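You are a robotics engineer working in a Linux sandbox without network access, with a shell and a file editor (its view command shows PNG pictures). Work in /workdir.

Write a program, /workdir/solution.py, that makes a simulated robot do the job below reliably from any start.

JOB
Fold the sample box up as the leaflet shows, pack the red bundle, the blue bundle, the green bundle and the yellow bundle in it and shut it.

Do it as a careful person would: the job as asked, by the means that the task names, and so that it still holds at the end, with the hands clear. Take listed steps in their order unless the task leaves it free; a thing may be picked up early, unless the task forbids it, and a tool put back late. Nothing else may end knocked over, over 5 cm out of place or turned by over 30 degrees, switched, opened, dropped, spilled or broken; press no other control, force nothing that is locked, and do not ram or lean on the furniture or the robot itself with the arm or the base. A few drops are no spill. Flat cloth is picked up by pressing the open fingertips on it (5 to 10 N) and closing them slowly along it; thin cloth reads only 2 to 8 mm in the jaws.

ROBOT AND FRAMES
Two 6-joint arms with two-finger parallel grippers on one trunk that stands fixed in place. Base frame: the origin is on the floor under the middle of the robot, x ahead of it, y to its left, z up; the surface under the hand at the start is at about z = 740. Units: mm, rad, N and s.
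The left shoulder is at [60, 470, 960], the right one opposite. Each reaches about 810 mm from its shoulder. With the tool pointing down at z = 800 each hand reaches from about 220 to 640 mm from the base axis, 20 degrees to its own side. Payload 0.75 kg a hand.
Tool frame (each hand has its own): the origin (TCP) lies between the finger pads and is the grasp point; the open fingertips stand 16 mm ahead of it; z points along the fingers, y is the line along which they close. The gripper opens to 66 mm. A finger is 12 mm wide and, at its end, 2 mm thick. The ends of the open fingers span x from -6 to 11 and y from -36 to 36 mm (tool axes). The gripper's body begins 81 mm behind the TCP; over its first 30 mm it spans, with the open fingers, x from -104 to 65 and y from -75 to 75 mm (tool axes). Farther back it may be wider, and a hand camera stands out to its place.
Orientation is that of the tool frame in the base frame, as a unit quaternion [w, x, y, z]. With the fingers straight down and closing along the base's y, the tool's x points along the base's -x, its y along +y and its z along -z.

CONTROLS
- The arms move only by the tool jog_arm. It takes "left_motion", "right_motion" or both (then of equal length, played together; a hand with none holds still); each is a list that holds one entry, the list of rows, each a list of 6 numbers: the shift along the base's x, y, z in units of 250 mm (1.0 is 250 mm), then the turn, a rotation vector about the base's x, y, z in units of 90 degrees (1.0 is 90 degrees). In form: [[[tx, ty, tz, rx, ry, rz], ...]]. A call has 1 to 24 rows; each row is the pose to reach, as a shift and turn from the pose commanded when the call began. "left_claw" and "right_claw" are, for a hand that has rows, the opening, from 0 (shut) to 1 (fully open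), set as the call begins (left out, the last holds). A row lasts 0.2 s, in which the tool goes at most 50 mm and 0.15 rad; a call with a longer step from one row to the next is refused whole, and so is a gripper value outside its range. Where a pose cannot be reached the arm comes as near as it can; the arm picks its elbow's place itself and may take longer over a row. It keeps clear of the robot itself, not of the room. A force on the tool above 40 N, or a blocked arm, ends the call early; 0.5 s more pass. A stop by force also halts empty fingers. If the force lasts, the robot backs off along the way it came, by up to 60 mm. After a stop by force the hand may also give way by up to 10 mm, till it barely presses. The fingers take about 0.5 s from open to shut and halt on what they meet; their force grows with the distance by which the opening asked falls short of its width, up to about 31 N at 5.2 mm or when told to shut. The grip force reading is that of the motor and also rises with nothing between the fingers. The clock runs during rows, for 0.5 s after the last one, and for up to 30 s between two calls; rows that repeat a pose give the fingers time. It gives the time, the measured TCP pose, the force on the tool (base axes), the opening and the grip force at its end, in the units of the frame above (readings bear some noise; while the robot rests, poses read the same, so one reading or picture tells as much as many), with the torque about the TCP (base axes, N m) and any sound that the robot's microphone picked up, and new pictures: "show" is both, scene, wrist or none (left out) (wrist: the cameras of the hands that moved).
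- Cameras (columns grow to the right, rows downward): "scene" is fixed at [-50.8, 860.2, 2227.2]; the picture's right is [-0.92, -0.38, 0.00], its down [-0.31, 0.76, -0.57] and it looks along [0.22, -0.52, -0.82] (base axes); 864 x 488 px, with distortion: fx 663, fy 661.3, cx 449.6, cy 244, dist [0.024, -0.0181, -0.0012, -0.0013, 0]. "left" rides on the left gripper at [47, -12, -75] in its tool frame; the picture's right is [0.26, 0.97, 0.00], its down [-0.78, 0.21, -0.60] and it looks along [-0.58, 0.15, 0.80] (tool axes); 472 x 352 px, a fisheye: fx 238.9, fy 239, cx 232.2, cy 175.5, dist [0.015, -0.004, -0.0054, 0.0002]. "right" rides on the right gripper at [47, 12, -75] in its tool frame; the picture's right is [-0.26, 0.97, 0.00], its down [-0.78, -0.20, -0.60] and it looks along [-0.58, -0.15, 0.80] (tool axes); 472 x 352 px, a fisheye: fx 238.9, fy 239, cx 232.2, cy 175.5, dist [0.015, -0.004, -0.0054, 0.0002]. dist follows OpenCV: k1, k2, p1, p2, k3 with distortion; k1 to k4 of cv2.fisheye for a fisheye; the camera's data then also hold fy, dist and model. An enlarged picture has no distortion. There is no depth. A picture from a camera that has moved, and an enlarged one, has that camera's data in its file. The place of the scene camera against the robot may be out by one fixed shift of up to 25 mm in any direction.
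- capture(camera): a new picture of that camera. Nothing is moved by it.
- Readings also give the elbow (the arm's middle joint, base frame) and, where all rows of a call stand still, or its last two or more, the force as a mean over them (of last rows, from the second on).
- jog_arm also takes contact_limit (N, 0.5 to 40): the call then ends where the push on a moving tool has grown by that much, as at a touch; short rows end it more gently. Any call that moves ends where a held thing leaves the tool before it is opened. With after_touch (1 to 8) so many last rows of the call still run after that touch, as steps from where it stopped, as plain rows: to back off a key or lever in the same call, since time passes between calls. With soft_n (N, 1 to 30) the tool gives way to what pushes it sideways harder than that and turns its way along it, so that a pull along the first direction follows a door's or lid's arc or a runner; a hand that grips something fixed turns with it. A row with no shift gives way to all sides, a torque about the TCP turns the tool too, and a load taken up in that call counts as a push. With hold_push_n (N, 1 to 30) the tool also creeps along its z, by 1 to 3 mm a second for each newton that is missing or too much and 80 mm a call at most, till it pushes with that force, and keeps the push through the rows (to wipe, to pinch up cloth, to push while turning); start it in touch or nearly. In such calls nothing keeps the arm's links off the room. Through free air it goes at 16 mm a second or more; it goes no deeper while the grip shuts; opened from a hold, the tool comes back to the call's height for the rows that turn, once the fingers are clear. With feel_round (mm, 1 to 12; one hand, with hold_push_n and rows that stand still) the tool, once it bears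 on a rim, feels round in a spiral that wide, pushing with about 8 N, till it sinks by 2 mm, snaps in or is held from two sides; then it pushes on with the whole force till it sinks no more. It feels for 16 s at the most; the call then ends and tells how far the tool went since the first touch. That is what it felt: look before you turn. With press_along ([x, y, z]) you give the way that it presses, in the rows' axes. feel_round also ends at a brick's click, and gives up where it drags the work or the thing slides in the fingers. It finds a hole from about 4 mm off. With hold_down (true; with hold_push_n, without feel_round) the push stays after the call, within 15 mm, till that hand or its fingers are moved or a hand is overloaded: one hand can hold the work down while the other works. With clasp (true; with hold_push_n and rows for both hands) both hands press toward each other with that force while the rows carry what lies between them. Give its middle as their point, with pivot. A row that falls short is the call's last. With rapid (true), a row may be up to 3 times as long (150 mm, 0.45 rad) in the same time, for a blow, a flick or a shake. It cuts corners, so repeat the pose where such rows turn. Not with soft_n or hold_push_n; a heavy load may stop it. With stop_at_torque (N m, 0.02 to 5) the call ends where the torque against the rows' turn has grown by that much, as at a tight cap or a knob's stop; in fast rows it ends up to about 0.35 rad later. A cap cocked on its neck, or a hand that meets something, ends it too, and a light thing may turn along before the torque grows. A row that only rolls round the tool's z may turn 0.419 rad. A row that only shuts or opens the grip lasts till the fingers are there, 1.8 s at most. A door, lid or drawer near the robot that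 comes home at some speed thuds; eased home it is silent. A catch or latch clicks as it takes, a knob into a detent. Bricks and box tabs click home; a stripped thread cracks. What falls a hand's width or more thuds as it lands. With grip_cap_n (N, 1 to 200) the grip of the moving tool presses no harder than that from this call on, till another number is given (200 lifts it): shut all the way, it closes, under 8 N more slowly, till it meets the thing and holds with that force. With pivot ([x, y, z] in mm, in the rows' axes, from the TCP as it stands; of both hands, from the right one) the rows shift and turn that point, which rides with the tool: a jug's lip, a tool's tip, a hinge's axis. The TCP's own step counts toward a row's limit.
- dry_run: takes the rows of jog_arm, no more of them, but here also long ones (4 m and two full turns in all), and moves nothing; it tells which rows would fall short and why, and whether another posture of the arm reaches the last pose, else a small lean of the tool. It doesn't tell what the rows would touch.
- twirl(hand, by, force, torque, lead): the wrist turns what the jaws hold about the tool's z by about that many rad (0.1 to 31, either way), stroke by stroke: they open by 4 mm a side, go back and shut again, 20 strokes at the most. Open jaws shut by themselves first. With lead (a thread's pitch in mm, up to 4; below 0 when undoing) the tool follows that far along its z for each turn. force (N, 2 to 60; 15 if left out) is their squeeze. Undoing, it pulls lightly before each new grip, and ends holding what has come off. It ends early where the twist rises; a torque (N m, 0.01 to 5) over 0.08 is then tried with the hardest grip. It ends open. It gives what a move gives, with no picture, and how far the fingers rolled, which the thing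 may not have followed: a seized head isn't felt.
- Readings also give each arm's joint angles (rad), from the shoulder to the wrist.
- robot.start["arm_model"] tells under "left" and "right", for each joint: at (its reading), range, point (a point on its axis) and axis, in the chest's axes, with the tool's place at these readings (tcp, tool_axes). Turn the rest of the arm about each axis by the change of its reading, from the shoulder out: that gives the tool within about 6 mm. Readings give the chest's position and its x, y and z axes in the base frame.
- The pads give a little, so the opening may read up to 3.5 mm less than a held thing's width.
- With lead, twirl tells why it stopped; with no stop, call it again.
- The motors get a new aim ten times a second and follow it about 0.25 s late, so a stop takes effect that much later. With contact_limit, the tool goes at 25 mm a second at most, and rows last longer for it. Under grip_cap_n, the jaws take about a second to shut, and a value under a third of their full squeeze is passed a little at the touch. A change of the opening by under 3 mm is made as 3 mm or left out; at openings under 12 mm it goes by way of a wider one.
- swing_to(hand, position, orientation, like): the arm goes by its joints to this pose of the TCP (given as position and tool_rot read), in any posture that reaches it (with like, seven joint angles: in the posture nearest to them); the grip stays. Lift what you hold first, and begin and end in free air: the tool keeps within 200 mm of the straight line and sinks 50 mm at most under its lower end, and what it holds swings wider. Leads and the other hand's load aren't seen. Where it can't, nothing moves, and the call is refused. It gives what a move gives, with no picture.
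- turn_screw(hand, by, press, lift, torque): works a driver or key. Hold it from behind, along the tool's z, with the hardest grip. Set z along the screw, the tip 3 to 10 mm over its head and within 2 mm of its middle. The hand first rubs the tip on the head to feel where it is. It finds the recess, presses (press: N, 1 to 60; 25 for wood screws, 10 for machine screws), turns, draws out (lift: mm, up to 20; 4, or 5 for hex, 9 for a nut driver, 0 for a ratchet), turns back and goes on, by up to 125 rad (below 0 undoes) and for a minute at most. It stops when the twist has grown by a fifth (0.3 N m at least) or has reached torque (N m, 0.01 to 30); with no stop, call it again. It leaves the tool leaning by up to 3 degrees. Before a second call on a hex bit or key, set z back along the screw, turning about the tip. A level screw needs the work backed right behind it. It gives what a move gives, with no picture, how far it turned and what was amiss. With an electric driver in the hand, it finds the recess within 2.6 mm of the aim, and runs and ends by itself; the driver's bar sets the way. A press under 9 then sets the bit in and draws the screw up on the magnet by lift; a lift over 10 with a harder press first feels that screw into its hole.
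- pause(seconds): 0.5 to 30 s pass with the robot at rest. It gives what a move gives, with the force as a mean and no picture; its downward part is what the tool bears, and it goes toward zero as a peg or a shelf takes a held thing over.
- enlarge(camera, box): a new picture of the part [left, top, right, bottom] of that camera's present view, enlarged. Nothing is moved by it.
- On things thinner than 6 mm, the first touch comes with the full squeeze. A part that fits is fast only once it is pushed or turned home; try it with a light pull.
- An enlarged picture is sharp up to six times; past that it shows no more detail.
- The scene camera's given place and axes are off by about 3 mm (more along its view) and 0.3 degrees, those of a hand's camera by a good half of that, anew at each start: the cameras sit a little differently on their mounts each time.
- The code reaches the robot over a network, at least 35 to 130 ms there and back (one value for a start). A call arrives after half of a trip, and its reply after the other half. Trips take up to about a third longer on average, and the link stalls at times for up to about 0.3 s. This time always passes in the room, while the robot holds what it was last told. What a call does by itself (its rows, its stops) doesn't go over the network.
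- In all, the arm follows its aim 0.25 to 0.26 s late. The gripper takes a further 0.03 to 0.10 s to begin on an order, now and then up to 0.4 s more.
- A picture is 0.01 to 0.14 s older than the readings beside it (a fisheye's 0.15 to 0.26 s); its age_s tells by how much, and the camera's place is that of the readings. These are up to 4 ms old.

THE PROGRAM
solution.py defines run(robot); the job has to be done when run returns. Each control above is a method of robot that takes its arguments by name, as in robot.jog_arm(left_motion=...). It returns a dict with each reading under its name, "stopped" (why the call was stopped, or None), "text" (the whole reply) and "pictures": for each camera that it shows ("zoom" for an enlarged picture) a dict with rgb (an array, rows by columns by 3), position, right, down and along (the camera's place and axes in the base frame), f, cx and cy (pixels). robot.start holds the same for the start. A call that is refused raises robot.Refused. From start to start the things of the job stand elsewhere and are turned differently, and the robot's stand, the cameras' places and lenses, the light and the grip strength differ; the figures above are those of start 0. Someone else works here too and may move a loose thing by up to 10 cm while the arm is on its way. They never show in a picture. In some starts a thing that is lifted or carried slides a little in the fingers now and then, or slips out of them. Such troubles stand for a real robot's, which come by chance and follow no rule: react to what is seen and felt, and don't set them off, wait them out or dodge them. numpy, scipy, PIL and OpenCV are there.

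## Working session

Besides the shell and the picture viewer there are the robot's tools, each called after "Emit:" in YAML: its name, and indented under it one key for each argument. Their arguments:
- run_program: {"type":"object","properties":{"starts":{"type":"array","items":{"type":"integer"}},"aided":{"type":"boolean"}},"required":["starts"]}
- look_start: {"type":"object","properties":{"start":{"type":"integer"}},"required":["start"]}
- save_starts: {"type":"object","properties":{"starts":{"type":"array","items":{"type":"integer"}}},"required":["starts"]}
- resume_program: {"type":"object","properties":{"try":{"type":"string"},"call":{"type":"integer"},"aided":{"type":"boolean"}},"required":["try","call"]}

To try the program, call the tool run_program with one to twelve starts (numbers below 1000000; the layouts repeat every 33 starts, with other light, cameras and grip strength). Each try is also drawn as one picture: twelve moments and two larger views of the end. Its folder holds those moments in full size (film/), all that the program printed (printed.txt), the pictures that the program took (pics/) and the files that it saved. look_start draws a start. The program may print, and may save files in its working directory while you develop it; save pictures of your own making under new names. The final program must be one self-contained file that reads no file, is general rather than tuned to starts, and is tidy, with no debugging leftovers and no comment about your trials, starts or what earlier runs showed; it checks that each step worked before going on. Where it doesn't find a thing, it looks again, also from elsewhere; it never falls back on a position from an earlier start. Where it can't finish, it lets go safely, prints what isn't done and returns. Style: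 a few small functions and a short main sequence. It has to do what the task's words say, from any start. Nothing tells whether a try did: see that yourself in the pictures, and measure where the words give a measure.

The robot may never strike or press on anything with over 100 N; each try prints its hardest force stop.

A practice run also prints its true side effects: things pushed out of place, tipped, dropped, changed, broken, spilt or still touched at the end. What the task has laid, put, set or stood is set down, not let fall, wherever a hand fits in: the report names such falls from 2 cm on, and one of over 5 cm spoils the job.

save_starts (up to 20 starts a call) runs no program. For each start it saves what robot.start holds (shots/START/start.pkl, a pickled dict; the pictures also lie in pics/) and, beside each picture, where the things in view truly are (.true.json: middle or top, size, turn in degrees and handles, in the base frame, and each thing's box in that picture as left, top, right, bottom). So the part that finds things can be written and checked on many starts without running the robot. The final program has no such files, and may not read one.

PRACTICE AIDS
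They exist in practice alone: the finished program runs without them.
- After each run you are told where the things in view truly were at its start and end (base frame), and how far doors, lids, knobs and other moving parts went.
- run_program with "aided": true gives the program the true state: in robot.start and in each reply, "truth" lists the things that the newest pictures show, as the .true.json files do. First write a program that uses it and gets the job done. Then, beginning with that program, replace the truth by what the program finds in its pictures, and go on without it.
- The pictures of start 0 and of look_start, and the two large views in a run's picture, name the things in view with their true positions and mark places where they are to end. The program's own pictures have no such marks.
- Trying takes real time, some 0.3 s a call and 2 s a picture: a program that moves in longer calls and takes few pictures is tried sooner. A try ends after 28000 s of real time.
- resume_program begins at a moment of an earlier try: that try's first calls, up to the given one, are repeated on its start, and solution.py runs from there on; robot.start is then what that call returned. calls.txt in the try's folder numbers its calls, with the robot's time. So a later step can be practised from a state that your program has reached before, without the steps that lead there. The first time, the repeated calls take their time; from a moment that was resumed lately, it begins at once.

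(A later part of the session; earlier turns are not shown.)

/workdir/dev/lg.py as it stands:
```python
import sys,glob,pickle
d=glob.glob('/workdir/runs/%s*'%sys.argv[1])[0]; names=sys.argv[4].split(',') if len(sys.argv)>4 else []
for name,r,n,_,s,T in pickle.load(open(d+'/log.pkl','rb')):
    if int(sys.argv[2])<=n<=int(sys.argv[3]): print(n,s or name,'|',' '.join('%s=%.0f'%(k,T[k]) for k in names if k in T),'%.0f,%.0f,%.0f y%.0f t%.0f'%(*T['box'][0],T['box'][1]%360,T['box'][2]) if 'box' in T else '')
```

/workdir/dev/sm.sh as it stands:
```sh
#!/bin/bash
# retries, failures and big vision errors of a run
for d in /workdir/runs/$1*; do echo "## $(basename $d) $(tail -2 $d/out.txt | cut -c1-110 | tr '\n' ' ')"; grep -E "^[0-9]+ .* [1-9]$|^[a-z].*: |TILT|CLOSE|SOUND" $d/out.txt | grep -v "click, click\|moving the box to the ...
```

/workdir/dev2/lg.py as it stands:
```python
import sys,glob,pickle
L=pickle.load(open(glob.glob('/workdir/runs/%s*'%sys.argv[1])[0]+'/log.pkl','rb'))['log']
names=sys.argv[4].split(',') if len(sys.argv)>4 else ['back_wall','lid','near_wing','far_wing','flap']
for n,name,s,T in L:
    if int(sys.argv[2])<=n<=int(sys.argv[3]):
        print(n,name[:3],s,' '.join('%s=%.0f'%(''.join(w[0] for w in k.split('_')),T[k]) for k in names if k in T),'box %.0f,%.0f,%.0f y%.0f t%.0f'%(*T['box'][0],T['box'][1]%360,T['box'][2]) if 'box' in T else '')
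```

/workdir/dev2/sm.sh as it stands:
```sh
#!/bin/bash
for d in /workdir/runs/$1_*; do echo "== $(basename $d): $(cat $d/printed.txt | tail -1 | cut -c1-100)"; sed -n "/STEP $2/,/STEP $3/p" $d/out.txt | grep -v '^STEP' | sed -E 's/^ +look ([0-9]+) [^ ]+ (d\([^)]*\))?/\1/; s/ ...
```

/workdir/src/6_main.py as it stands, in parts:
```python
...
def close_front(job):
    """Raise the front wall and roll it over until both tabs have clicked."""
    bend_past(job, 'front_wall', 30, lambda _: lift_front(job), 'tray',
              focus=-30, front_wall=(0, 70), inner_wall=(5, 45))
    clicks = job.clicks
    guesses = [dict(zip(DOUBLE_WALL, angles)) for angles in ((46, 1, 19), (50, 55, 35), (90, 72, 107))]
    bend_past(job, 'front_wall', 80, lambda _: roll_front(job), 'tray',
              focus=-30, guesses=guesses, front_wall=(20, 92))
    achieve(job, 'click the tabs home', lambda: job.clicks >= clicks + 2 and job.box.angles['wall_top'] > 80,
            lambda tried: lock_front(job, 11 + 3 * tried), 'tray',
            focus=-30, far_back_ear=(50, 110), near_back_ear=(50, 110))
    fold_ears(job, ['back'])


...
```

Emit:
run_program:
  starts: [1024,1025,1026,1027,1028,1029,1030,1084]
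  aided: true

```text
start 1024: the program ran to its end; ended at 1140 s after 512 calls; force stops 2, the hardest at 46 N; side effects: none; picture: runs/077_start1024/film.png
truly, at the start (base frame, mm): sample box middle [432.0, 69.0, 741.0], turned 175.0 degrees; bundle middle [462.0, 425.0, 752.0], turned -51.0 degrees; sample box inside top [432.0, 67.0, 743.0], turned 175.0 degrees; bundle middle [547.0, 391.0, 752.0], turned 100.0 degrees; bundle middle [467.0, -445.0, 752.0], turned -61.0 degrees; bundle middle [535.0, -349.0, 752.0], turned 156.0 degrees; sample box wall top middle [444.0, 212.0, 741.0], turned to -0.0 degrees (shut 90.0, open 0.0); sample box front wall middle [441.0, 185.0, 741.0], turned to -0.0 degrees (shut 90.0, open 0.0); sample box inner wall middle [446.0, 240.0, 741.0], turned to 0.0 degrees (shut 90.0, open 0.0); sample box right front ear middle [321.0, 196.0, 741.0], turned to -0.0 degrees (shut 90.0, open 0.0); sample box left front ear middle [562.0, 176.0, 741.0], turned to -0.0 degrees (shut 90.0, open 0.0); sample box right side middle [311.0, 79.0, 741.0], turned to 0.0 degrees (shut 90.0, open 0.0); sample box right back ear middle [302.0, -37.0, 741.0], turned to 0.0 degrees (shut 90.0, open 0.0); sample box right lid wing middle [302.0, -152.0, 741.0], turned to 0.0 degrees (shut 90.0, open 0.0); sample box left side middle [553.0, 59.0, 741.0], turned to 0.0 degrees (shut 90.0, open 0.0); sample box back wall middle [422.0, -47.0, 741.0], turned to -0.0 degrees (shut 90.0, open 0.0)
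truly, at the end (base frame, mm): sample box wall top middle [385.0, 105.0, 791.0], turned to 89.1 degrees (shut 90.0, open 0.0); sample box lid flap middle [385.0, 96.0, 770.0], turned to 87.1 degrees (shut 90.0, open 0.0); sample box front wall middle [385.0, 108.0, 766.0], turned to 89.4 degrees (shut 90.0, open 0.0); sample box inner wall middle [385.0, 101.0, 767.0], turned to 90.1 degrees (shut 90.0, open 0.0); sample box back wall middle [383.0, -77.0, 766.0], turned to 87.5 degrees (shut 90.0, open 0.0); sample box lid middle [384.0, 9.0, 790.0], turned to 92.5 degrees (shut 90.0, open 0.0); sample box right lid wing middle [294.0, 13.0, 771.0], turned to 94.6 degrees (shut 90.0, open 0.0); sample box right side middle [288.0, 17.0, 766.0], turned to 89.9 degrees (shut 90.0, open 0.0); sample box left side middle [481.0, 15.0, 766.0], turned to 89.9 degrees (shut 90.0, open 0.0); leaflet middle [748.0, 12.0, 873.0], turned -104.0 degrees
truly, parts that move: sample box wall top turns from 90 (shut) to 0 (open) degrees: -0 at the start, -0 to 97.6 on the way, 89.1 at the end; sample box front wall turns from 90 (shut) to 0 (open) degrees: -0 at the start, -0.1 to 90.5 on the way, 89.4 at the end; sample box inner wall turns from 90 (shut) to 0 (open) degrees: 0 at the start, 0 to 109.4 on the way, 90.1 at the end; sample box right front ear turns from 90 (shut) to 0 (open) degrees: -0 at the start, -57.6 to 151.8 on the way, 89.6 at the end; sample box left front ear turns from 90 (shut) to 0 (open) degrees: -0 at the start, -74.5 to 147.5 on the way, 89.6 at the end; sample box right side turns from 90 (shut) to 0 (open) degrees: 0 at the start, 0 to 154.5 on the way, 89.9 at the end; sample box right back ear turns from 90 (shut) to 0 (open) degrees: 0 at the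 start, -57.6 to 164.9 on the way, 89.7 at the end; sample box right lid wing turns from 90 (shut) to 0 (open) degrees: 0 at the start, 0 to 163.2 on the way, 94.6 at the end
ok 512

start 1025: the program ran to its end; ended at 1075 s after 484 calls; force stops 1, the hardest at 47 N; side effects: none; picture: runs/077_start1025/film.png
truly, at the start (base frame, mm): sample box middle [477.0, 54.0, 741.0], turned -179.0 degrees; bundle middle [660.0, 412.0, 752.0], turned 175.0 degrees; sample box inside top [477.0, 53.0, 743.0], turned -179.0 degrees; bundle middle [290.0, 342.0, 752.0], turned -76.0 degrees; bundle middle [394.0, -442.0, 752.0], turned 27.0 degrees; bundle middle [669.0, -281.0, 752.0], turned -84.0 degrees; sample box right lid wing middle [369.0, -178.0, 741.0], turned to 0.0 degrees (shut 90.0, open 0.0); sample box right front ear middle [354.0, 170.0, 741.0], turned to -0.0 degrees (shut 90.0, open 0.0); sample box right back ear middle [358.0, -63.0, 741.0], turned to 0.0 degrees (shut 90.0, open 0.0); sample box wall top middle [475.0, 199.0, 741.0], turned to -0.0 degrees (shut 90.0, open 0.0); sample box front wall middle [475.0, 171.0, 741.0], turned to -0.0 degrees (shut 90.0, open 0.0); sample box inner wall middle [474.0, 226.0, 741.0], turned to 0.0 degrees (shut 90.0, open 0.0); sample box lid middle [480.0, -173.0, 741.0], turned to 0.0 degrees (shut 90.0, open 0.0); sample box right side middle [356.0, 53.0, 741.0], turned to 0.0 degrees (shut 90.0, open 0.0); sample box back wall middle [479.0, -62.0, 741.0], turned to -0.0 degrees (shut 90.0, open 0.0); sample box lid flap middle [482.0, -279.0, 741.0], turned to 0.0 degrees (shut 90.0, open 0.0)
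truly, at the end (base frame, mm): sample box middle [397.0, 18.0, 741.0], turned -180.0 degrees; sample box wall top middle [396.0, 107.0, 791.0], turned to 88.1 degrees (shut 90.0, open 0.0); sample box back wall middle [398.0, -75.0, 766.0], turned to 87.5 degrees (shut 90.0, open 0.0); sample box lid flap middle [397.0, 98.0, 770.0], turned to 87.0 degrees (shut 90.0, open 0.0); sample box front wall middle [396.0, 110.0, 766.0], turned to 89.4 degrees (shut 90.0, open 0.0); sample box inner wall middle [397.0, 103.0, 767.0], turned to 91.0 degrees (shut 90.0, open 0.0); sample box lid middle [397.0, 11.0, 790.0], turned to 92.6 degrees (shut 90.0, open 0.0); sample box right side middle [301.0, 17.0, 766.0], turned to 89.9 degrees (shut 90.0, open 0.0); sample box left side middle [494.0, 19.0, 766.0], turned to 90.0 degrees (shut 90.0, open 0.0); leaflet middle [762.0, -7.0, 873.0], turned -83.0 degrees
truly, parts that move: sample box right lid wing turns from 90 (shut) to 0 (open) degrees: 0 at the start, 0 to 164.6 on the way, 95.3 at the end; sample box right front ear turns from 90 (shut) to 0 (open) degrees: -0 at the start, -57.9 to 149.6 on the way, 89.6 at the end; sample box right back ear turns from 90 (shut) to 0 (open) degrees: 0 at the start, -57.9 to 164.7 on the way, 90.1 at the end; sample box wall top turns from 90 (shut) to 0 (open) degrees: -0 at the start, -0 to 97.2 on the way, 88.1 at the end; sample box front wall turns from 90 (shut) to 0 (open) degrees: -0 at the start, -0.1 to 90.5 on the way, 89.4 at the end; sample box inner wall turns from 90 (shut) to 0 (open) degrees: 0 at the start, 0 to 110.3 on the way, 91 at the end; sample box lid turns from 90 (shut) to 0 (open) degrees: 0 at the start, -1.1 to 92.6 on the way, 92.6 at the end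; sample box right side turns from 90 (shut) to 0 (open) degrees: 0 at the start, 0 to 154.7 on the way, 89.9 at the end
ok 484

start 1026: the program ran to its end; ended at 907 s after 397 calls; force stops 2, the hardest at 40 N; side effects: none; picture: runs/077_start1026/film.png
truly, at the start (base frame, mm): sample box middle [429.0, 21.0, 741.0], turned 152.0 degrees; bundle middle [671.0, 269.0, 752.0], turned 128.0 degrees; sample box inside top [428.0, 20.0, 743.0], turned 152.0 degrees; bundle middle [373.0, 360.0, 752.0], turned -175.0 degrees; bundle middle [454.0, -415.0, 752.0], turned -143.0 degrees; bundle middle [526.0, -295.0, 752.0], turned -34.0 degrees; sample box right side middle [322.0, 77.0, 741.0], turned to 0.0 degrees (shut 90.0, open 0.0); sample box right front ear middle [376.0, 181.0, 741.0], turned to -0.0 degrees (shut 90.0, open 0.0); sample box front wall middle [483.0, 124.0, 741.0], turned to -0.0 degrees (shut 90.0, open 0.0); sample box right back ear middle [268.0, -26.0, 741.0], turned to 0.0 degrees (shut 90.0, open 0.0); sample box lid middle [324.0, -180.0, 741.0], turned to 0.0 degrees (shut 90.0, open 0.0); sample box wall top middle [496.0, 149.0, 741.0], turned to -0.0 degrees (shut 90.0, open 0.0); sample box back wall middle [375.0, -82.0, 741.0], turned to -0.0 degrees (shut 90.0, open 0.0); sample box inner wall middle [508.0, 173.0, 741.0], turned to 0.0 degrees (shut 90.0, open 0.0); sample box right lid wing middle [224.0, -132.0, 741.0], turned to 0.0 degrees (shut 90.0, open 0.0); sample box left lid wing middle [421.0, -235.0, 741.0], turned to 0.0 degrees (shut 90.0, open 0.0)
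truly, at the end (base frame, mm): sample box middle [405.0, 141.0, 741.0], turned -180.0 degrees; bundle middle [671.0, 269.0, 752.0], turned 128.0 degrees; sample box inside top [406.0, 139.0, 743.0], turned -180.0 degrees; bundle middle [373.0, 360.0, 752.0], turned -175.0 degrees; bundle middle [454.0, -415.0, 752.0], turned -143.0 degrees; bundle middle [589.0, -351.0, 752.0], turned 0.0 degrees; sample box lid flap middle [407.0, -184.0, 800.0], turned to 19.7 degrees (shut 90.0, open 0.0); sample box wall top middle [405.0, 229.0, 791.0], turned to 88.6 degrees (shut 90.0, open 0.0); sample box right side middle [309.0, 140.0, 766.0], turned to 89.1 degrees (shut 90.0, open 0.0); sample box right back ear middle [336.0, 48.0, 766.0], turned to 80.6 degrees (shut 90.0, open 0.0); sample box left lid wing middle [516.0, -85.0, 773.0], turned to 19.5 degrees (shut 90.0, open 0.0); sample box lid middle [406.0, -84.0, 766.0], turned to 13.4 degrees (shut 90.0, open 0.0); sample box inner wall middle [405.0, 225.0, 767.0], turned to 90.5 degrees (shut 90.0, open 0.0); sample box front wall middle [405.0, 232.0, 766.0], turned to 89.4 degrees (shut 90.0, open 0.0); sample box left back ear middle [475.0, 52.0, 766.0], turned to 88.0 degrees (shut 90.0, open 0.0); sample box left side middle [502.0, 141.0, 766.0], turned to 90.0 degrees (shut 90.0, open 0.0)
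truly, parts that move: sample box right side turns from 90 (shut) to 0 (open) degrees: 0 at the start, 0 to 157 on the way, 89.1 at the end; sample box right front ear turns from 90 (shut) to 0 (open) degrees: -0 at the start, -66 to 154.8 on the way, 89.6 at the end; sample box front wall turns from 90 (shut) to 0 (open) degrees: -0 at the start, -0.1 to 90.5 on the way, 89.4 at the end; sample box right back ear turns from 90 (shut) to 0 (open) degrees: 0 at the start, -65.9 to 163.3 on the way, 80.6 at the end; sample box lid turns from 90 (shut) to 0 (open) degrees: 0 at the start, 0 to 17.1 on the way, 13.4 at the end; sample box wall top turns from 90 (shut) to 0 (open) degrees: -0 at the start, -0.1 to 97.9 on the way, 88.6 at the end; sample box back wall turns from 90 (shut) to 0 (open) degrees: -0 at the start, -0 to 2.2 on the way, 1.8 at the end; sample box inner wall turns from 90 (shut) to 0 (open) degrees: 0 at the start, 0 to 110 on the way, 90.5 at the end
FAILED could not fold the back wall

start 1027: the program ran to its end; ended at 1136 s after 501 calls; force stops 1, the hardest at 64 N; side effects: none; picture: runs/077_start1027/film.png
truly, at the start (base frame, mm): sample box middle [410.0, 162.0, 741.0], turned 156.0 degrees; bundle middle [595.0, 420.0, 752.0], turned -121.0 degrees; sample box inside top [409.0, 160.0, 743.0], turned 156.0 degrees; bundle middle [295.0, 424.0, 752.0], turned -57.0 degrees; bundle middle [361.0, -431.0, 752.0], turned 127.0 degrees; bundle middle [642.0, -205.0, 752.0], turned -9.0 degrees; sample box lid middle [318.0, -46.0, 741.0], turned to 0.0 degrees (shut 90.0, open 0.0); sample box left lid wing middle [418.0, -94.0, 741.0], turned to 0.0 degrees (shut 90.0, open 0.0); sample box lid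 flap middle [275.0, -144.0, 741.0], turned to 0.0 degrees (shut 90.0, open 0.0); sample box back wall middle [363.0, 55.0, 741.0], turned to -0.0 degrees (shut 90.0, open 0.0); sample box right lid wing middle [215.0, -4.0, 741.0], turned to 0.0 degrees (shut 90.0, open 0.0); sample box left back ear middle [474.0, 7.0, 741.0], turned to 0.0 degrees (shut 90.0, open 0.0); sample box right side middle [299.0, 210.0, 741.0], turned to 0.0 degrees (shut 90.0, open 0.0); sample box right front ear middle [347.0, 318.0, 741.0], turned to -0.0 degrees (shut 90.0, open 0.0); sample box front wall middle [457.0, 268.0, 741.0], turned to -0.0 degrees (shut 90.0, open 0.0); sample box wall top middle [468.0, 293.0, 741.0], turned to -0.0 degrees (shut 90.0, open 0.0)
truly, at the end (base frame, mm): sample box wall top middle [402.0, 103.0, 791.0], turned to 88.3 degrees (shut 90.0, open 0.0); sample box lid flap middle [402.0, 95.0, 770.0], turned to 87.3 degrees (shut 90.0, open 0.0); sample box front wall middle [402.0, 107.0, 766.0], turned to 89.4 degrees (shut 90.0, open 0.0); sample box inner wall middle [402.0, 99.0, 767.0], turned to 90.8 degrees (shut 90.0, open 0.0); sample box back wall middle [401.0, -78.0, 766.0], turned to 87.7 degrees (shut 90.0, open 0.0); sample box lid middle [402.0, 8.0, 790.0], turned to 92.4 degrees (shut 90.0, open 0.0); sample box right lid wing middle [311.0, 11.0, 771.0], turned to 93.7 degrees (shut 90.0, open 0.0); sample box right side middle [305.0, 15.0, 766.0], turned to 90.0 degrees (shut 90.0, open 0.0); sample box left side middle [498.0, 15.0, 766.0], turned to 90.0 degrees (shut 90.0, open 0.0); leaflet middle [744.0, 71.0, 873.0], turned -94.0 degrees
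truly, parts that move: sample box lid turns from 90 (shut) to 0 (open) degrees: 0 at the start, -2 to 92.4 on the way, 92.4 at the end; sample box left lid wing turns from 90 (shut) to 0 (open) degrees: 0 at the start, 0 to 168.6 on the way, 94.3 at the end; sample box lid flap turns from 90 (shut) to 0 (open) degrees: 0 at the start, 0 to 115.5 on the way, 87.3 at the end; sample box back wall turns from 90 (shut) to 0 (open) degrees: -0 at the start, -0 to 90.6 on the way, 87.7 at the end; sample box right lid wing turns from 90 (shut) to 0 (open) degrees: 0 at the start, 0 to 161.7 on the way, 93.7 at the end; sample box left back ear turns from 90 (shut) to 0 (open) degrees: 0 at the start, -74.3 to 160.2 on the way, 90.8 at the end; sample box right side turns from 90 (shut) to 0 (open) degrees: 0 at the start, 0 to 159.2 on the way, 90 at the end; sample box right front ear turns from 90 (shut) to 0 (open) degrees: -0 at the start, -73 to 153.4 on the way, 89.6 at the end
ok 501

start 1028: the program ran to its end; ended at 1167 s after 508 calls; force stops 1, the hardest at 44 N; side effects: none; picture: runs/077_start1028/film.png
truly, at the start (base frame, mm): sample box middle [472.0, 75.0, 741.0], turned 154.0 degrees; bundle middle [608.0, 455.0, 752.0], turned -143.0 degrees; sample box inside top [471.0, 73.0, 743.0], turned 154.0 degrees; bundle middle [386.0, 312.0, 752.0], turned -112.0 degrees; bundle middle [445.0, -370.0, 752.0], turned 116.0 degrees; bundle middle [650.0, -360.0, 752.0], turned 77.0 degrees; sample box lid middle [371.0, -129.0, 741.0], turned to 0.0 degrees (shut 90.0, open 0.0); sample box lid flap middle [324.0, -224.0, 741.0], turned to 0.0 degrees (shut 90.0, open 0.0); sample box left lid wing middle [469.0, -181.0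, 741.0], turned to 0.0 degrees (shut 90.0, open 0.0); sample box right lid wing middle [270.0, -83.0, 741.0], turned to 0.0 degrees (shut 90.0, open 0.0); sample box back wall middle [420.0, -29.0, 741.0], turned to -0.0 degrees (shut 90.0, open 0.0); sample box left back ear middle [529.0, -82.0, 741.0], turned to 0.0 degrees (shut 90.0, open 0.0); sample box right front ear middle [415.0, 234.0, 741.0], turned to -0.0 degrees (shut 90.0, open 0.0); sample box right side middle [363.0, 128.0, 741.0], turned to 0.0 degrees (shut 90.0, open 0.0); sample box right back ear middle [312.0, 25.0, 741.0], turned to 0.0 degrees (shut 90.0, open 0.0); sample box front wall middle [523.0, 179.0, 741.0], turned to -0.0 degrees (shut 90.0, open 0.0)
truly, at the end (base frame, mm): sample box wall top middle [405.0, 100.0, 791.0], turned to 88.4 degrees (shut 90.0, open 0.0); sample box lid flap middle [404.0, 92.0, 770.0], turned to 87.2 degrees (shut 90.0, open 0.0); sample box front wall middle [405.0, 103.0, 766.0], turned to 89.4 degrees (shut 90.0, open 0.0); sample box inner wall middle [404.0, 96.0, 767.0], turned to 90.8 degrees (shut 90.0, open 0.0); sample box back wall middle [401.0, -81.0, 766.0], turned to 87.6 degrees (shut 90.0, open 0.0); sample box lid middle [403.0, 5.0, 790.0], turned to 92.5 degrees (shut 90.0, open 0.0); sample box right lid wing middle [313.0, 9.0, 771.0], turned to 95.8 degrees (shut 90.0, open 0.0); sample box right side middle [306.0, 13.0, 766.0], turned to 89.9 degrees (shut 90.0, open 0.0); sample box left side middle [499.0, 10.0, 766.0], turned to 89.9 degrees (shut 90.0, open 0.0); leaflet middle [818.0, -50.0, 873.0], turned -90.0 degrees
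truly, parts that move: sample box lid turns from 90 (shut) to 0 (open) degrees: 0 at the start, -1.1 to 92.5 on the way, 92.5 at the end; sample box lid flap turns from 90 (shut) to 0 (open) degrees: 0 at the start, 0 to 115.3 on the way, 87.2 at the end; sample box left lid wing turns from 90 (shut) to 0 (open) degrees: 0 at the start, 0 to 164.3 on the way, 95.4 at the end; sample box right lid wing turns from 90 (shut) to 0 (open) degrees: 0 at the start, 0 to 164.8 on the way, 95.8 at the end; sample box back wall turns from 90 (shut) to 0 (open) degrees: -0 at the start, -0 to 90.5 on the way, 87.6 at the end; sample box left back ear turns from 90 (shut) to 0 (open) degrees: 0 at the start, -72.5 to 158.3 on the way, 90.1 at the end; sample box right front ear turns from 90 (shut) to 0 (open) degrees: -0 at the start, -51.2 to 152.3 on the way, 89.6 at the end; sample box right side turns from 90 (shut) to 0 (open) degrees: 0 at the start, 0 to 152.6 on the way, 89.9 at the end
ok 508

start 1029: the program ran to its end; ended at 1083 s after 472 calls; force stops 1, the hardest at 40 N; side effects: none; picture: runs/077_start1029/film.png
truly, at the start (base frame, mm): sample box middle [446.0, 8.0, 741.0], turned 165.0 degrees; bundle middle [496.0, 319.0, 752.0], turned -63.0 degrees; sample box inside top [446.0, 7.0, 743.0], turned 165.0 degrees; bundle middle [306.0, 323.0, 752.0], turned -156.0 degrees; bundle middle [323.0, -456.0, 752.0], turned -79.0 degrees; bundle middle [617.0, -264.0, 752.0], turned -124.0 degrees; sample box right front ear middle [360.0, 153.0, 741.0], turned to -0.0 degrees (shut 90.0, open 0.0); sample box right side middle [329.0, 40.0, 741.0], turned to 0.0 degrees (shut 90.0, open 0.0); sample box right back ear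 middle [299.0, -72.0, 741.0], turned to 0.0 degrees (shut 90.0, open 0.0); sample box right lid wing middle [278.0, -185.0, 741.0], turned to 0.0 degrees (shut 90.0, open 0.0); sample box back wall middle [416.0, -104.0, 741.0], turned to -0.0 degrees (shut 90.0, open 0.0); sample box lid middle [387.0, -211.0, 741.0], turned to 0.0 degrees (shut 90.0, open 0.0); sample box front wall middle [477.0, 120.0, 741.0], turned to -0.0 degrees (shut 90.0, open 0.0); sample box wall top middle [484.0, 147.0, 741.0], turned to -0.0 degrees (shut 90.0, open 0.0); sample box inner wall middle [491.0, 174.0, 741.0], turned to 0.0 degrees (shut 90.0, open 0.0); sample box lid flap middle [359.0, -314.0, 741.0], turned to 0.0 degrees (shut 90.0, open 0.0)
truly, at the end (base frame, mm): sample box middle [397.0, 14.0, 741.0], turned 179.0 degrees; sample box wall top middle [398.0, 103.0, 791.0], turned to 88.2 degrees (shut 90.0, open 0.0); sample box lid flap middle [398.0, 95.0, 770.0], turned to 87.3 degrees (shut 90.0, open 0.0); sample box back wall middle [395.0, -78.0, 766.0], turned to 87.7 degrees (shut 90.0, open 0.0); sample box front wall middle [398.0, 106.0, 766.0], turned to 89.4 degrees (shut 90.0, open 0.0); sample box inner wall middle [398.0, 99.0, 767.0], turned to 91.0 degrees (shut 90.0, open 0.0); sample box lid middle [397.0, 7.0, 790.0], turned to 92.3 degrees (shut 90.0, open 0.0); sample box right lid wing middle [307.0, 12.0, 771.0], turned to 97.7 degrees (shut 90.0, open 0.0); sample box right side middle [300.0, 16.0, 766.0], turned to 89.9 degrees (shut 90.0, open 0.0); sample box left side middle [493.0, 13.0, 766.0], turned to 89.9 degrees (shut 90.0, open 0.0); leaflet middle [797.0, -198.0, 873.0], turned -86.0 degrees
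truly, parts that move: sample box right front ear turns from 90 (shut) to 0 (open) degrees: -0 at the start, -60.6 to 156.1 on the way, 89.6 at the end; sample box right side turns from 90 (shut) to 0 (open) degrees: 0 at the start, 0 to 155.3 on the way, 89.9 at the end; sample box right back ear turns from 90 (shut) to 0 (open) degrees: 0 at the start, -60.5 to 166 on the way, 92.1 at the end; sample box right lid wing turns from 90 (shut) to 0 (open) degrees: 0 at the start, 0 to 168.1 on the way, 97.7 at the end; sample box back wall turns from 90 (shut) to 0 (open) degrees: -0 at the start, -0 to 90.5 on the way, 87.7 at the end; sample box lid turns from 90 (shut) to 0 (open) degrees: 0 at the start, -1.1 to 92.3 on the way, 92.3 at the end; sample box front wall turns from 90 (shut) to 0 (open) degrees: -0 at the start, -0.1 to 90.5 on the way, 89.4 at the end; sample box wall top turns from 90 (shut) to 0 (open) degrees: -0 at the start, -0.2 to 97.8 on the way, 88.2 at the end
ok 472

start 1030: the program ran to its end; ended at 1176 s after 537 calls; force stops 1, the hardest at 40 N; side effects: none; picture: runs/077_start1030/film.png
truly, at the start (base frame, mm): sample box middle [426.0, 49.0, 741.0], turned -166.0 degrees; bundle middle [327.0, 309.0, 752.0], turned -42.0 degrees; sample box inside top [427.0, 48.0, 743.0], turned -166.0 degrees; bundle middle [494.0, 512.0, 752.0], turned 91.0 degrees; bundle middle [376.0, -359.0, 752.0], turned -88.0 degrees; bundle middle [573.0, -364.0, 752.0], turned 149.0 degrees; sample box right back ear middle [337.0, -92.0, 741.0], turned to 0.0 degrees (shut 90.0, open 0.0); sample box right lid wing middle [375.0, -201.0, 741.0], turned to 0.0 degrees (shut 90.0, open 0.0); sample box back wall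 middle [455.0, -64.0, 741.0], turned to -0.0 degrees (shut 90.0, open 0.0); sample box lid middle [482.0, -171.0, 741.0], turned to 0.0 degrees (shut 90.0, open 0.0); sample box right side middle [309.0, 20.0, 741.0], turned to 0.0 degrees (shut 90.0, open 0.0); sample box lid flap middle [508.0, -275.0, 741.0], turned to 0.0 degrees (shut 90.0, open 0.0); sample box left lid wing middle [590.0, -147.0, 741.0], turned to 0.0 degrees (shut 90.0, open 0.0); sample box left back ear middle [572.0, -34.0, 741.0], turned to 0.0 degrees (shut 90.0, open 0.0); sample box inner wall middle [385.0, 216.0, 741.0], turned to 0.0 degrees (shut 90.0, open 0.0); sample box wall top middle [391.0, 189.0, 741.0], turned to -0.0 degrees (shut 90.0, open 0.0)
truly, at the end (base frame, mm): sample box wall top middle [384.0, 94.0, 791.0], turned to 89.0 degrees (shut 90.0, open 0.0); sample box lid flap middle [384.0, 86.0, 770.0], turned to 87.1 degrees (shut 90.0, open 0.0); sample box front wall middle [385.0, 98.0, 766.0], turned to 89.4 degrees (shut 90.0, open 0.0); sample box inner wall middle [384.0, 91.0, 767.0], turned to 90.2 degrees (shut 90.0, open 0.0); sample box back wall middle [382.0, -87.0, 766.0], turned to 87.5 degrees (shut 90.0, open 0.0); sample box lid middle [383.0, -1.0, 790.0], turned to 92.5 degrees (shut 90.0, open 0.0); sample box right lid wing middle [292.0, 4.0, 771.0], turned to 93.7 degrees (shut 90.0, open 0.0); sample box right side middle [287.0, 7.0, 766.0], turned to 89.9 degrees (shut 90.0, open 0.0); sample box left side middle [480.0, 4.0, 766.0], turned to 90.0 degrees (shut 90.0, open 0.0); leaflet middle [776.0, -43.0, 873.0], turned -86.0 degrees
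truly, parts that move: sample box right back ear turns from 90 (shut) to 0 (open) degrees: 0 at the start, -52.9 to 163.7 on the way, 90.7 at the end; sample box right lid wing turns from 90 (shut) to 0 (open) degrees: 0 at the start, 0 to 161.8 on the way, 93.7 at the end; sample box back wall turns from 90 (shut) to 0 (open) degrees: -0 at the start, -0 to 90.5 on the way, 87.5 at the end; sample box lid turns from 90 (shut) to 0 (open) degrees: 0 at the start, -1.1 to 92.5 on the way, 92.5 at the end; sample box right side turns from 90 (shut) to 0 (open) degrees: 0 at the start, 0 to 153.1 on the way, 89.9 at the end; sample box lid flap turns from 90 (shut) to 0 (open) degrees: 0 at the start, 0 to 110.9 on the way, 87.1 at the end; sample box left lid wing turns from 90 (shut) to 0 (open) degrees: 0 at the start, 0 to 170.8 on the way, 99 at the end; sample box left back ear turns from 90 (shut) to 0 (open) degrees: 0 at the start, -75.6 to 158.7 on the way, 90.1 at the end
ok 537

start 1084: the program ran to its end; ended at 1158 s after 514 calls; force stops 1, the hardest at 40 N; side effects: none; picture: runs/077_start1084/film.png
truly, at the start (base frame, mm): sample box middle [409.0, -71.0, 741.0], turned 31.0 degrees; bundle middle [633.0, 291.0, 752.0], turned 128.0 degrees; sample box inside top [408.0, -69.0, 743.0], turned 31.0 degrees; bundle middle [427.0, 497.0, 752.0], turned 52.0 degrees; bundle middle [392.0, -345.0, 752.0], turned -71.0 degrees; bundle middle [620.0, -361.0, 752.0], turned -169.0 degrees; sample box lid middle [293.0, 125.0, 741.0], turned to -0.0 degrees (shut 90.0, open 0.0); sample box back wall middle [350.0, 29.0, 741.0], turned to -0.0 degrees (shut 90.0, open 0.0); sample box right lid wing middle [387.0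, 184.0, 741.0], turned to 0.0 degrees (shut 90.0, open 0.0); sample box right back ear middle [454.0, 91.0, 741.0], turned to 0.0 degrees (shut 90.0, open 0.0); sample box left side middle [305.0, -133.0, 741.0], turned to 0.0 degrees (shut 90.0, open 0.0); sample box left lid wing middle [196.0, 71.0, 741.0], turned to 0.0 degrees (shut 90.0, open 0.0); sample box lid flap middle [239.0, 216.0, 741.0], turned to 0.0 degrees (shut 90.0, open 0.0); sample box left front ear middle [365.0, -234.0, 741.0], turned to -0.0 degrees (shut 90.0, open 0.0); sample box left back ear middle [246.0, -33.0, 741.0], turned to 0.0 degrees (shut 90.0, open 0.0); sample box front wall middle [468.0, -171.0, 741.0], turned to -0.0 degrees (shut 90.0, open 0.0)
truly, at the end (base frame, mm): sample box wall top middle [390.0, -103.0, 791.0], turned to 89.3 degrees (shut 90.0, open 0.0); sample box lid flap middle [390.0, -95.0, 770.0], turned to 87.0 degrees (shut 90.0, open 0.0); sample box front wall middle [390.0, -107.0, 766.0], turned to 89.4 degrees (shut 90.0, open 0.0); sample box inner wall middle [390.0, -100.0, 767.0], turned to 89.9 degrees (shut 90.0, open 0.0); sample box back wall middle [389.0, 78.0, 766.0], turned to 87.5 degrees (shut 90.0, open 0.0); sample box lid middle [389.0, -8.0, 790.0], turned to 92.6 degrees (shut 90.0, open 0.0); sample box right side middle [486.0, -14.0, 766.0], turned to 89.9 degrees (shut 90.0, open 0.0); sample box left side middle [293.0, -15.0, 766.0], turned to 91.0 degrees (shut 90.0, open 0.0); leaflet middle [782.0, 13.0, 873.0], turned -92.0 degrees
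truly, parts that move: sample box lid turns from 90 (shut) to 0 (open) degrees: -0 at the start, -1.1 to 92.6 on the way, 92.6 at the end; sample box back wall turns from 90 (shut) to 0 (open) degrees: -0 at the start, -0 to 90.5 on the way, 87.5 at the end; sample box right lid wing turns from 90 (shut) to 0 (open) degrees: 0 at the start, 0 to 169.9 on the way, 98.5 at the end; sample box right back ear turns from 90 (shut) to 0 (open) degrees: 0 at the start, -75.3 to 158.8 on the way, 89.4 at the end; sample box left side turns from 90 (shut) to 0 (open) degrees: 0 at the start, 0 to 157.8 on the way, 91 at the end; sample box left lid wing turns from 90 (shut) to 0 (open) degrees: 0 at the start, 0 to 165.1 on the way, 95.9 at the end; sample box lid flap turns from 90 (shut) to 0 (open) degrees: 0 at the start, 0 to 107 on the way, 87 at the end; sample box left front ear turns from 90 (shut) to 0 (open) degrees: -0 at the start, -68.4 to 152.9 on the way, 89.6 at the end
ok 514
```

```bash
cd /workdir; dev2/sm.sh 077 roll xxx
```

```text
== 077_start1024: ok 512
259 fw=49/49 iw=22/19|267|fold the front wall: test of the restart|285 fw=50/51|slide the box into place: stopped in row 3 (right hand): the force on the tool passed its limit at 46 N |295|314 fw=90/90|   SOUND 326 ['click, click']|332|340|353 bw=39|375 bw=38 farW=98/99|399 bw=40 lid=-7/-1 nearW=95/95|419 bw=40 lid=-8/-0 flap=66/64|427 lid=-7/-1|441 lid=-8/-1|455 lid=-8/-1|470 lid=-8/-1|485 lid=-8/-1|512 bw=86/88 lid=88/92 flap=58/87|
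== 077_start1025: ok 484
229 fw=49/49 iw=21/18|237|fold the front wall: test of the restart|255 fw=50/51|slide the box into place: stopped in row 3 (right hand): the force on the tool passed its limit at 47 N |265|283 fw=90/90|   SOUND 288 ['click, click']|301|309|322 bw=39|344 bw=39 farW=97/97|367 bw=39 nearW=95/95|387 bw=39 lid=-7/-0 flap=66/64|395|409|422 lid=-7/-1|437 lid=-7/-1|457 lid=-7/-1|484 bw=85/88 lid=89/93|
== 077_start1026: FAILED could not fold the back wall
269 fw=50/49 iw=21/18|fold the front wall: test of the restart|287 fw=51/51|fold the front wall: stopped in row 4 (right hand): the force on the tool passed its limit at 40 N |298 fw=52/51|316 fw=89/90|   SOUND 321 ['click, click']|334|342|355 bw=9 lid=4/12|368 bw=10 lid=4/12|381 bw=9 lid=5/13|394 bw=10 lid=4/13|FAILED could not fold the back wall|
== 077_start1027: ok 501
245 fw=47/49 iw=22/18|fold the front wall: test of the restart|263 fw=50/51|slide the box into place: stopped in row 3 (right hand): the force on the tool passed its limit at 64 N |273|281|299 fw=90/90|   SOUND 304 ['click, click']|317|325|338 bw=39|360 bw=39 farW=98/98|384 bw=40 lid=-8/-1 nearW=93/94|404 bw=41 lid=-9/-0 flap=69/66|412 lid=-9/-1|426 lid=-10/-1|439 lid=-9/-1|455 lid=-9/-1|474 bw=34/26 lid=-11/-2|501 bw=85/88 lid=89/92 flap=62/87|
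== 077_start1028: ok 508
248 fw=47/47 iw=21/18|256|fold the front wall: test of the restart|274 fw=50/51|slide the box into place: stopped in row 3 (right hand): the force on the tool passed its limit at 44 N |284|292|310 fw=90/90|   SOUND 314 ['click, click']|328|336|349 bw=39|371 bw=38 farW=96/96|394 bw=39 lid=-7/-1 nearW=96/96|414 bw=40 lid=-8/-0 flap=68/66|422 lid=-7/-1|437 lid=-8/-1|451 lid=-8/-1|465 lid=-8/-1|481 lid=-8/-1|508 bw=85/88 lid=89/92|
== 077_start1029: ok 472
228 fw=49/49 iw=21/19|fold the front wall: test of the restart|246 fw=51/51|slide the box into place: stopped in row 3 (right hand): the force on the tool passed its limit at 40 N |256|274 fw=89/90|   SOUND 278 ['click, click']|292|300|313 bw=39|335 bw=39 farW=101/100|358 bw=40 lid=-7/-1 nearW=99/98|379 bw=41 lid=-8/-0 flap=68/66|387 lid=-7/-1|400 lid=-8/-1|414 lid=-8/-1|429 lid=-8/-1|445 lid=-7/-1|472 bw=85/88 lid=88/92 flap=62/87|
== 077_start1030: ok 537
260 fw=48/48 iw=22/19|fold the front wall: test of the restart|278 fw=49/51|slide the box into place: stopped in row 3 (right hand): the force on the tool passed its limit at 40 N |288|296|fold the front wall: stopped in row 4 (left hand): the held thing left the tool|314 fw=51/52|332 fw=89/90|340|   SOUND 344 ['click, click']|358|366|379 bw=38/36|401 bw=38/34 farW=99/99|424 bw=39/34 lid=-7/-1 nearW=94/94|444 bw=40/34 lid=-8/-0 flap=65/63|452 lid=-7/-1|465|480|495|510|537 bw=86/88 lid=88/92 flap=59/87|
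== 077_start1084: ok 514
244 fw=49/49 iw=20/18|fold the front wall: test of the restart|262 fw=50/51|fold the front wall: stopped in row 4 (left hand): the force on the tool passed its limit at 40 N |273 fw=50/51|291 fw=89/90|   SOUND 296 ['click, click']|309|327|335|348 bw=37|370 bw=37 farW=99/99|394 bw=38 nearW=98/96|414 bw=38 flap=62/61|422|438|453|472|487|514 bw=87/88 lid=88/93 flap=60/87|
```

```bash
cd /workdir; grep -h 'near_back_ear' runs/077_start1026/out.txt | cut -c1-140; python3 dev2/lg.py 077_start1026 240 350 near_back_ear | awk '{for(i=1;i<=NF;i++) if($i ~ /^nbe/ && $i!=l){l=$i; printf "%s:%s ",$1,$i}}'; echo; echo ears after locking:; grep -h -A1 'click' runs/077_*/out.txt runs/072_*/out.txt | grep -o '[a-z]*_back_ear=[0-9/]*' | sed 's/_back_ear//' | tr '\n' ' '; echo; python3 dev2/lg.py 077_start1027 254 267 front_wall | cut -c1-130
```

```text
   look 176 410,51,179.1 d(-2.6,-0.3,0.1) near_side=92/93 near_front_ear=-34/-35 near_back_ear=-33/-35
   look 256 400,45,179.8 d(-2.5,0.2,-0.2) near_back_ear=88/94
   look 298 393,49,181.2 d(-1.8,0.8,0.2) front_wall=52/51 near_back_ear=88/80
   look 316 396,48,179.7 d(-1.7,-0.0,-0.3) front_wall=89/90 near_back_ear=88/80 far_front_ear=83/90
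   look 334 396,48,179.8 d(-2.1,-0.2,-0.2) near_back_ear=80/80 far_front_ear=83/90 far_back_ear=86/88
240:nbe=-35 243:nbe=96 244:nbe=98 245:nbe=52 246:nbe=97 247:nbe=163 249:nbe=94 289:nbe=86 290:nbe=80 348:nbe=81 
ears after locking:
near=94/94 far=84/87 near=92/94 far=86/88 near=80/80 far=86/88 near=95/94 far=87/91 near=92/93 far=86/90 near=95/95 far=85/89 near=92/93 far=87/90 near=75/75 far=89/90 near=94/95 far=84/88 
254 jog l -28,-64,21 e -3,-8,-4 F 6,-5,6 w62   fw=88 box 410,44,741 y180 t0
255 jog l -26,-69,14 e -1,-10,-10 F 6,-4,5 w51   fw=89 box 410,44,741 y180 t0
256 jog l -24,-71,12 e 1,-10,-11 F 7,-6,5 w38   fw=89 box 409,45,741 y180 t0
257 jog l -24,-66,15 e 1,-3,-6 F 9,-9,4 w30   fw=89 box 409,46,741 y181 t0
258 jog l -24,-63,15 e -0,4,-0 F -0,1,2 w42  r 45,19,1 e 0,-1,1 F -1,-1,21 w40   fw=88 box 409,46,741 y181 t0
259 jog l -21,-66,93 e 2,0,-7 F 1,-1,-5 w41   fw=51 box 408,48,741 y182 t0
260 jog r 62,37,62 e 17,17,-38 F -1,-1,-5 w42   fw=51 box 397,34,742 y183 t0
261 jog l -24,-81,115 e 2,0,-7 F 1,0,-6 w41  r 61,32,84 e 17,18,-38 F -0,-0,-6 w42   fw=51 box 397,34,742 y183 t0
262 jog l -47,-174,148 e 4,0,-9 F -6,5,-3 w66  r 65,132,123 e 14,17,-34 F -4,-5,-3 w66   fw=51 box 397,34,742 y183 t0
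263 jog l 51,-173,151 e 2,2,-6 F -9,6,-1 w66  r -34,135,120 e 15,20,-37 F 11,9,0 w66   fw=51 box 397,34,742 y183 t0
264 jog l 3,-16,92 e 3,-1,-8 F 7,-8,1 w0  r 19,244,63 e 19,14,-37 F -9,-5,-4 w0   fw=51 box 397,34,742 y183 t0
265 jog l 5,-18,6 e 0,0,0 F -2,3,-6 w0  r 10,238,1 e 0,0,0 F 13,9,34 w2   fw=51 box 403,40,742 y183 t0
266 jog l 5,-18,7 e -0,-0,1 F -5,6,-5 w30  r 13,239,2 e 3,1,1 F -4,-3,-0 w30   fw=51 box 406,40,742 y184 t0
267 jog l 2,-15,106 e -3,3,6 F -0,-1,-6 w30   fw=51 box 406,40,742 y184 t0
```

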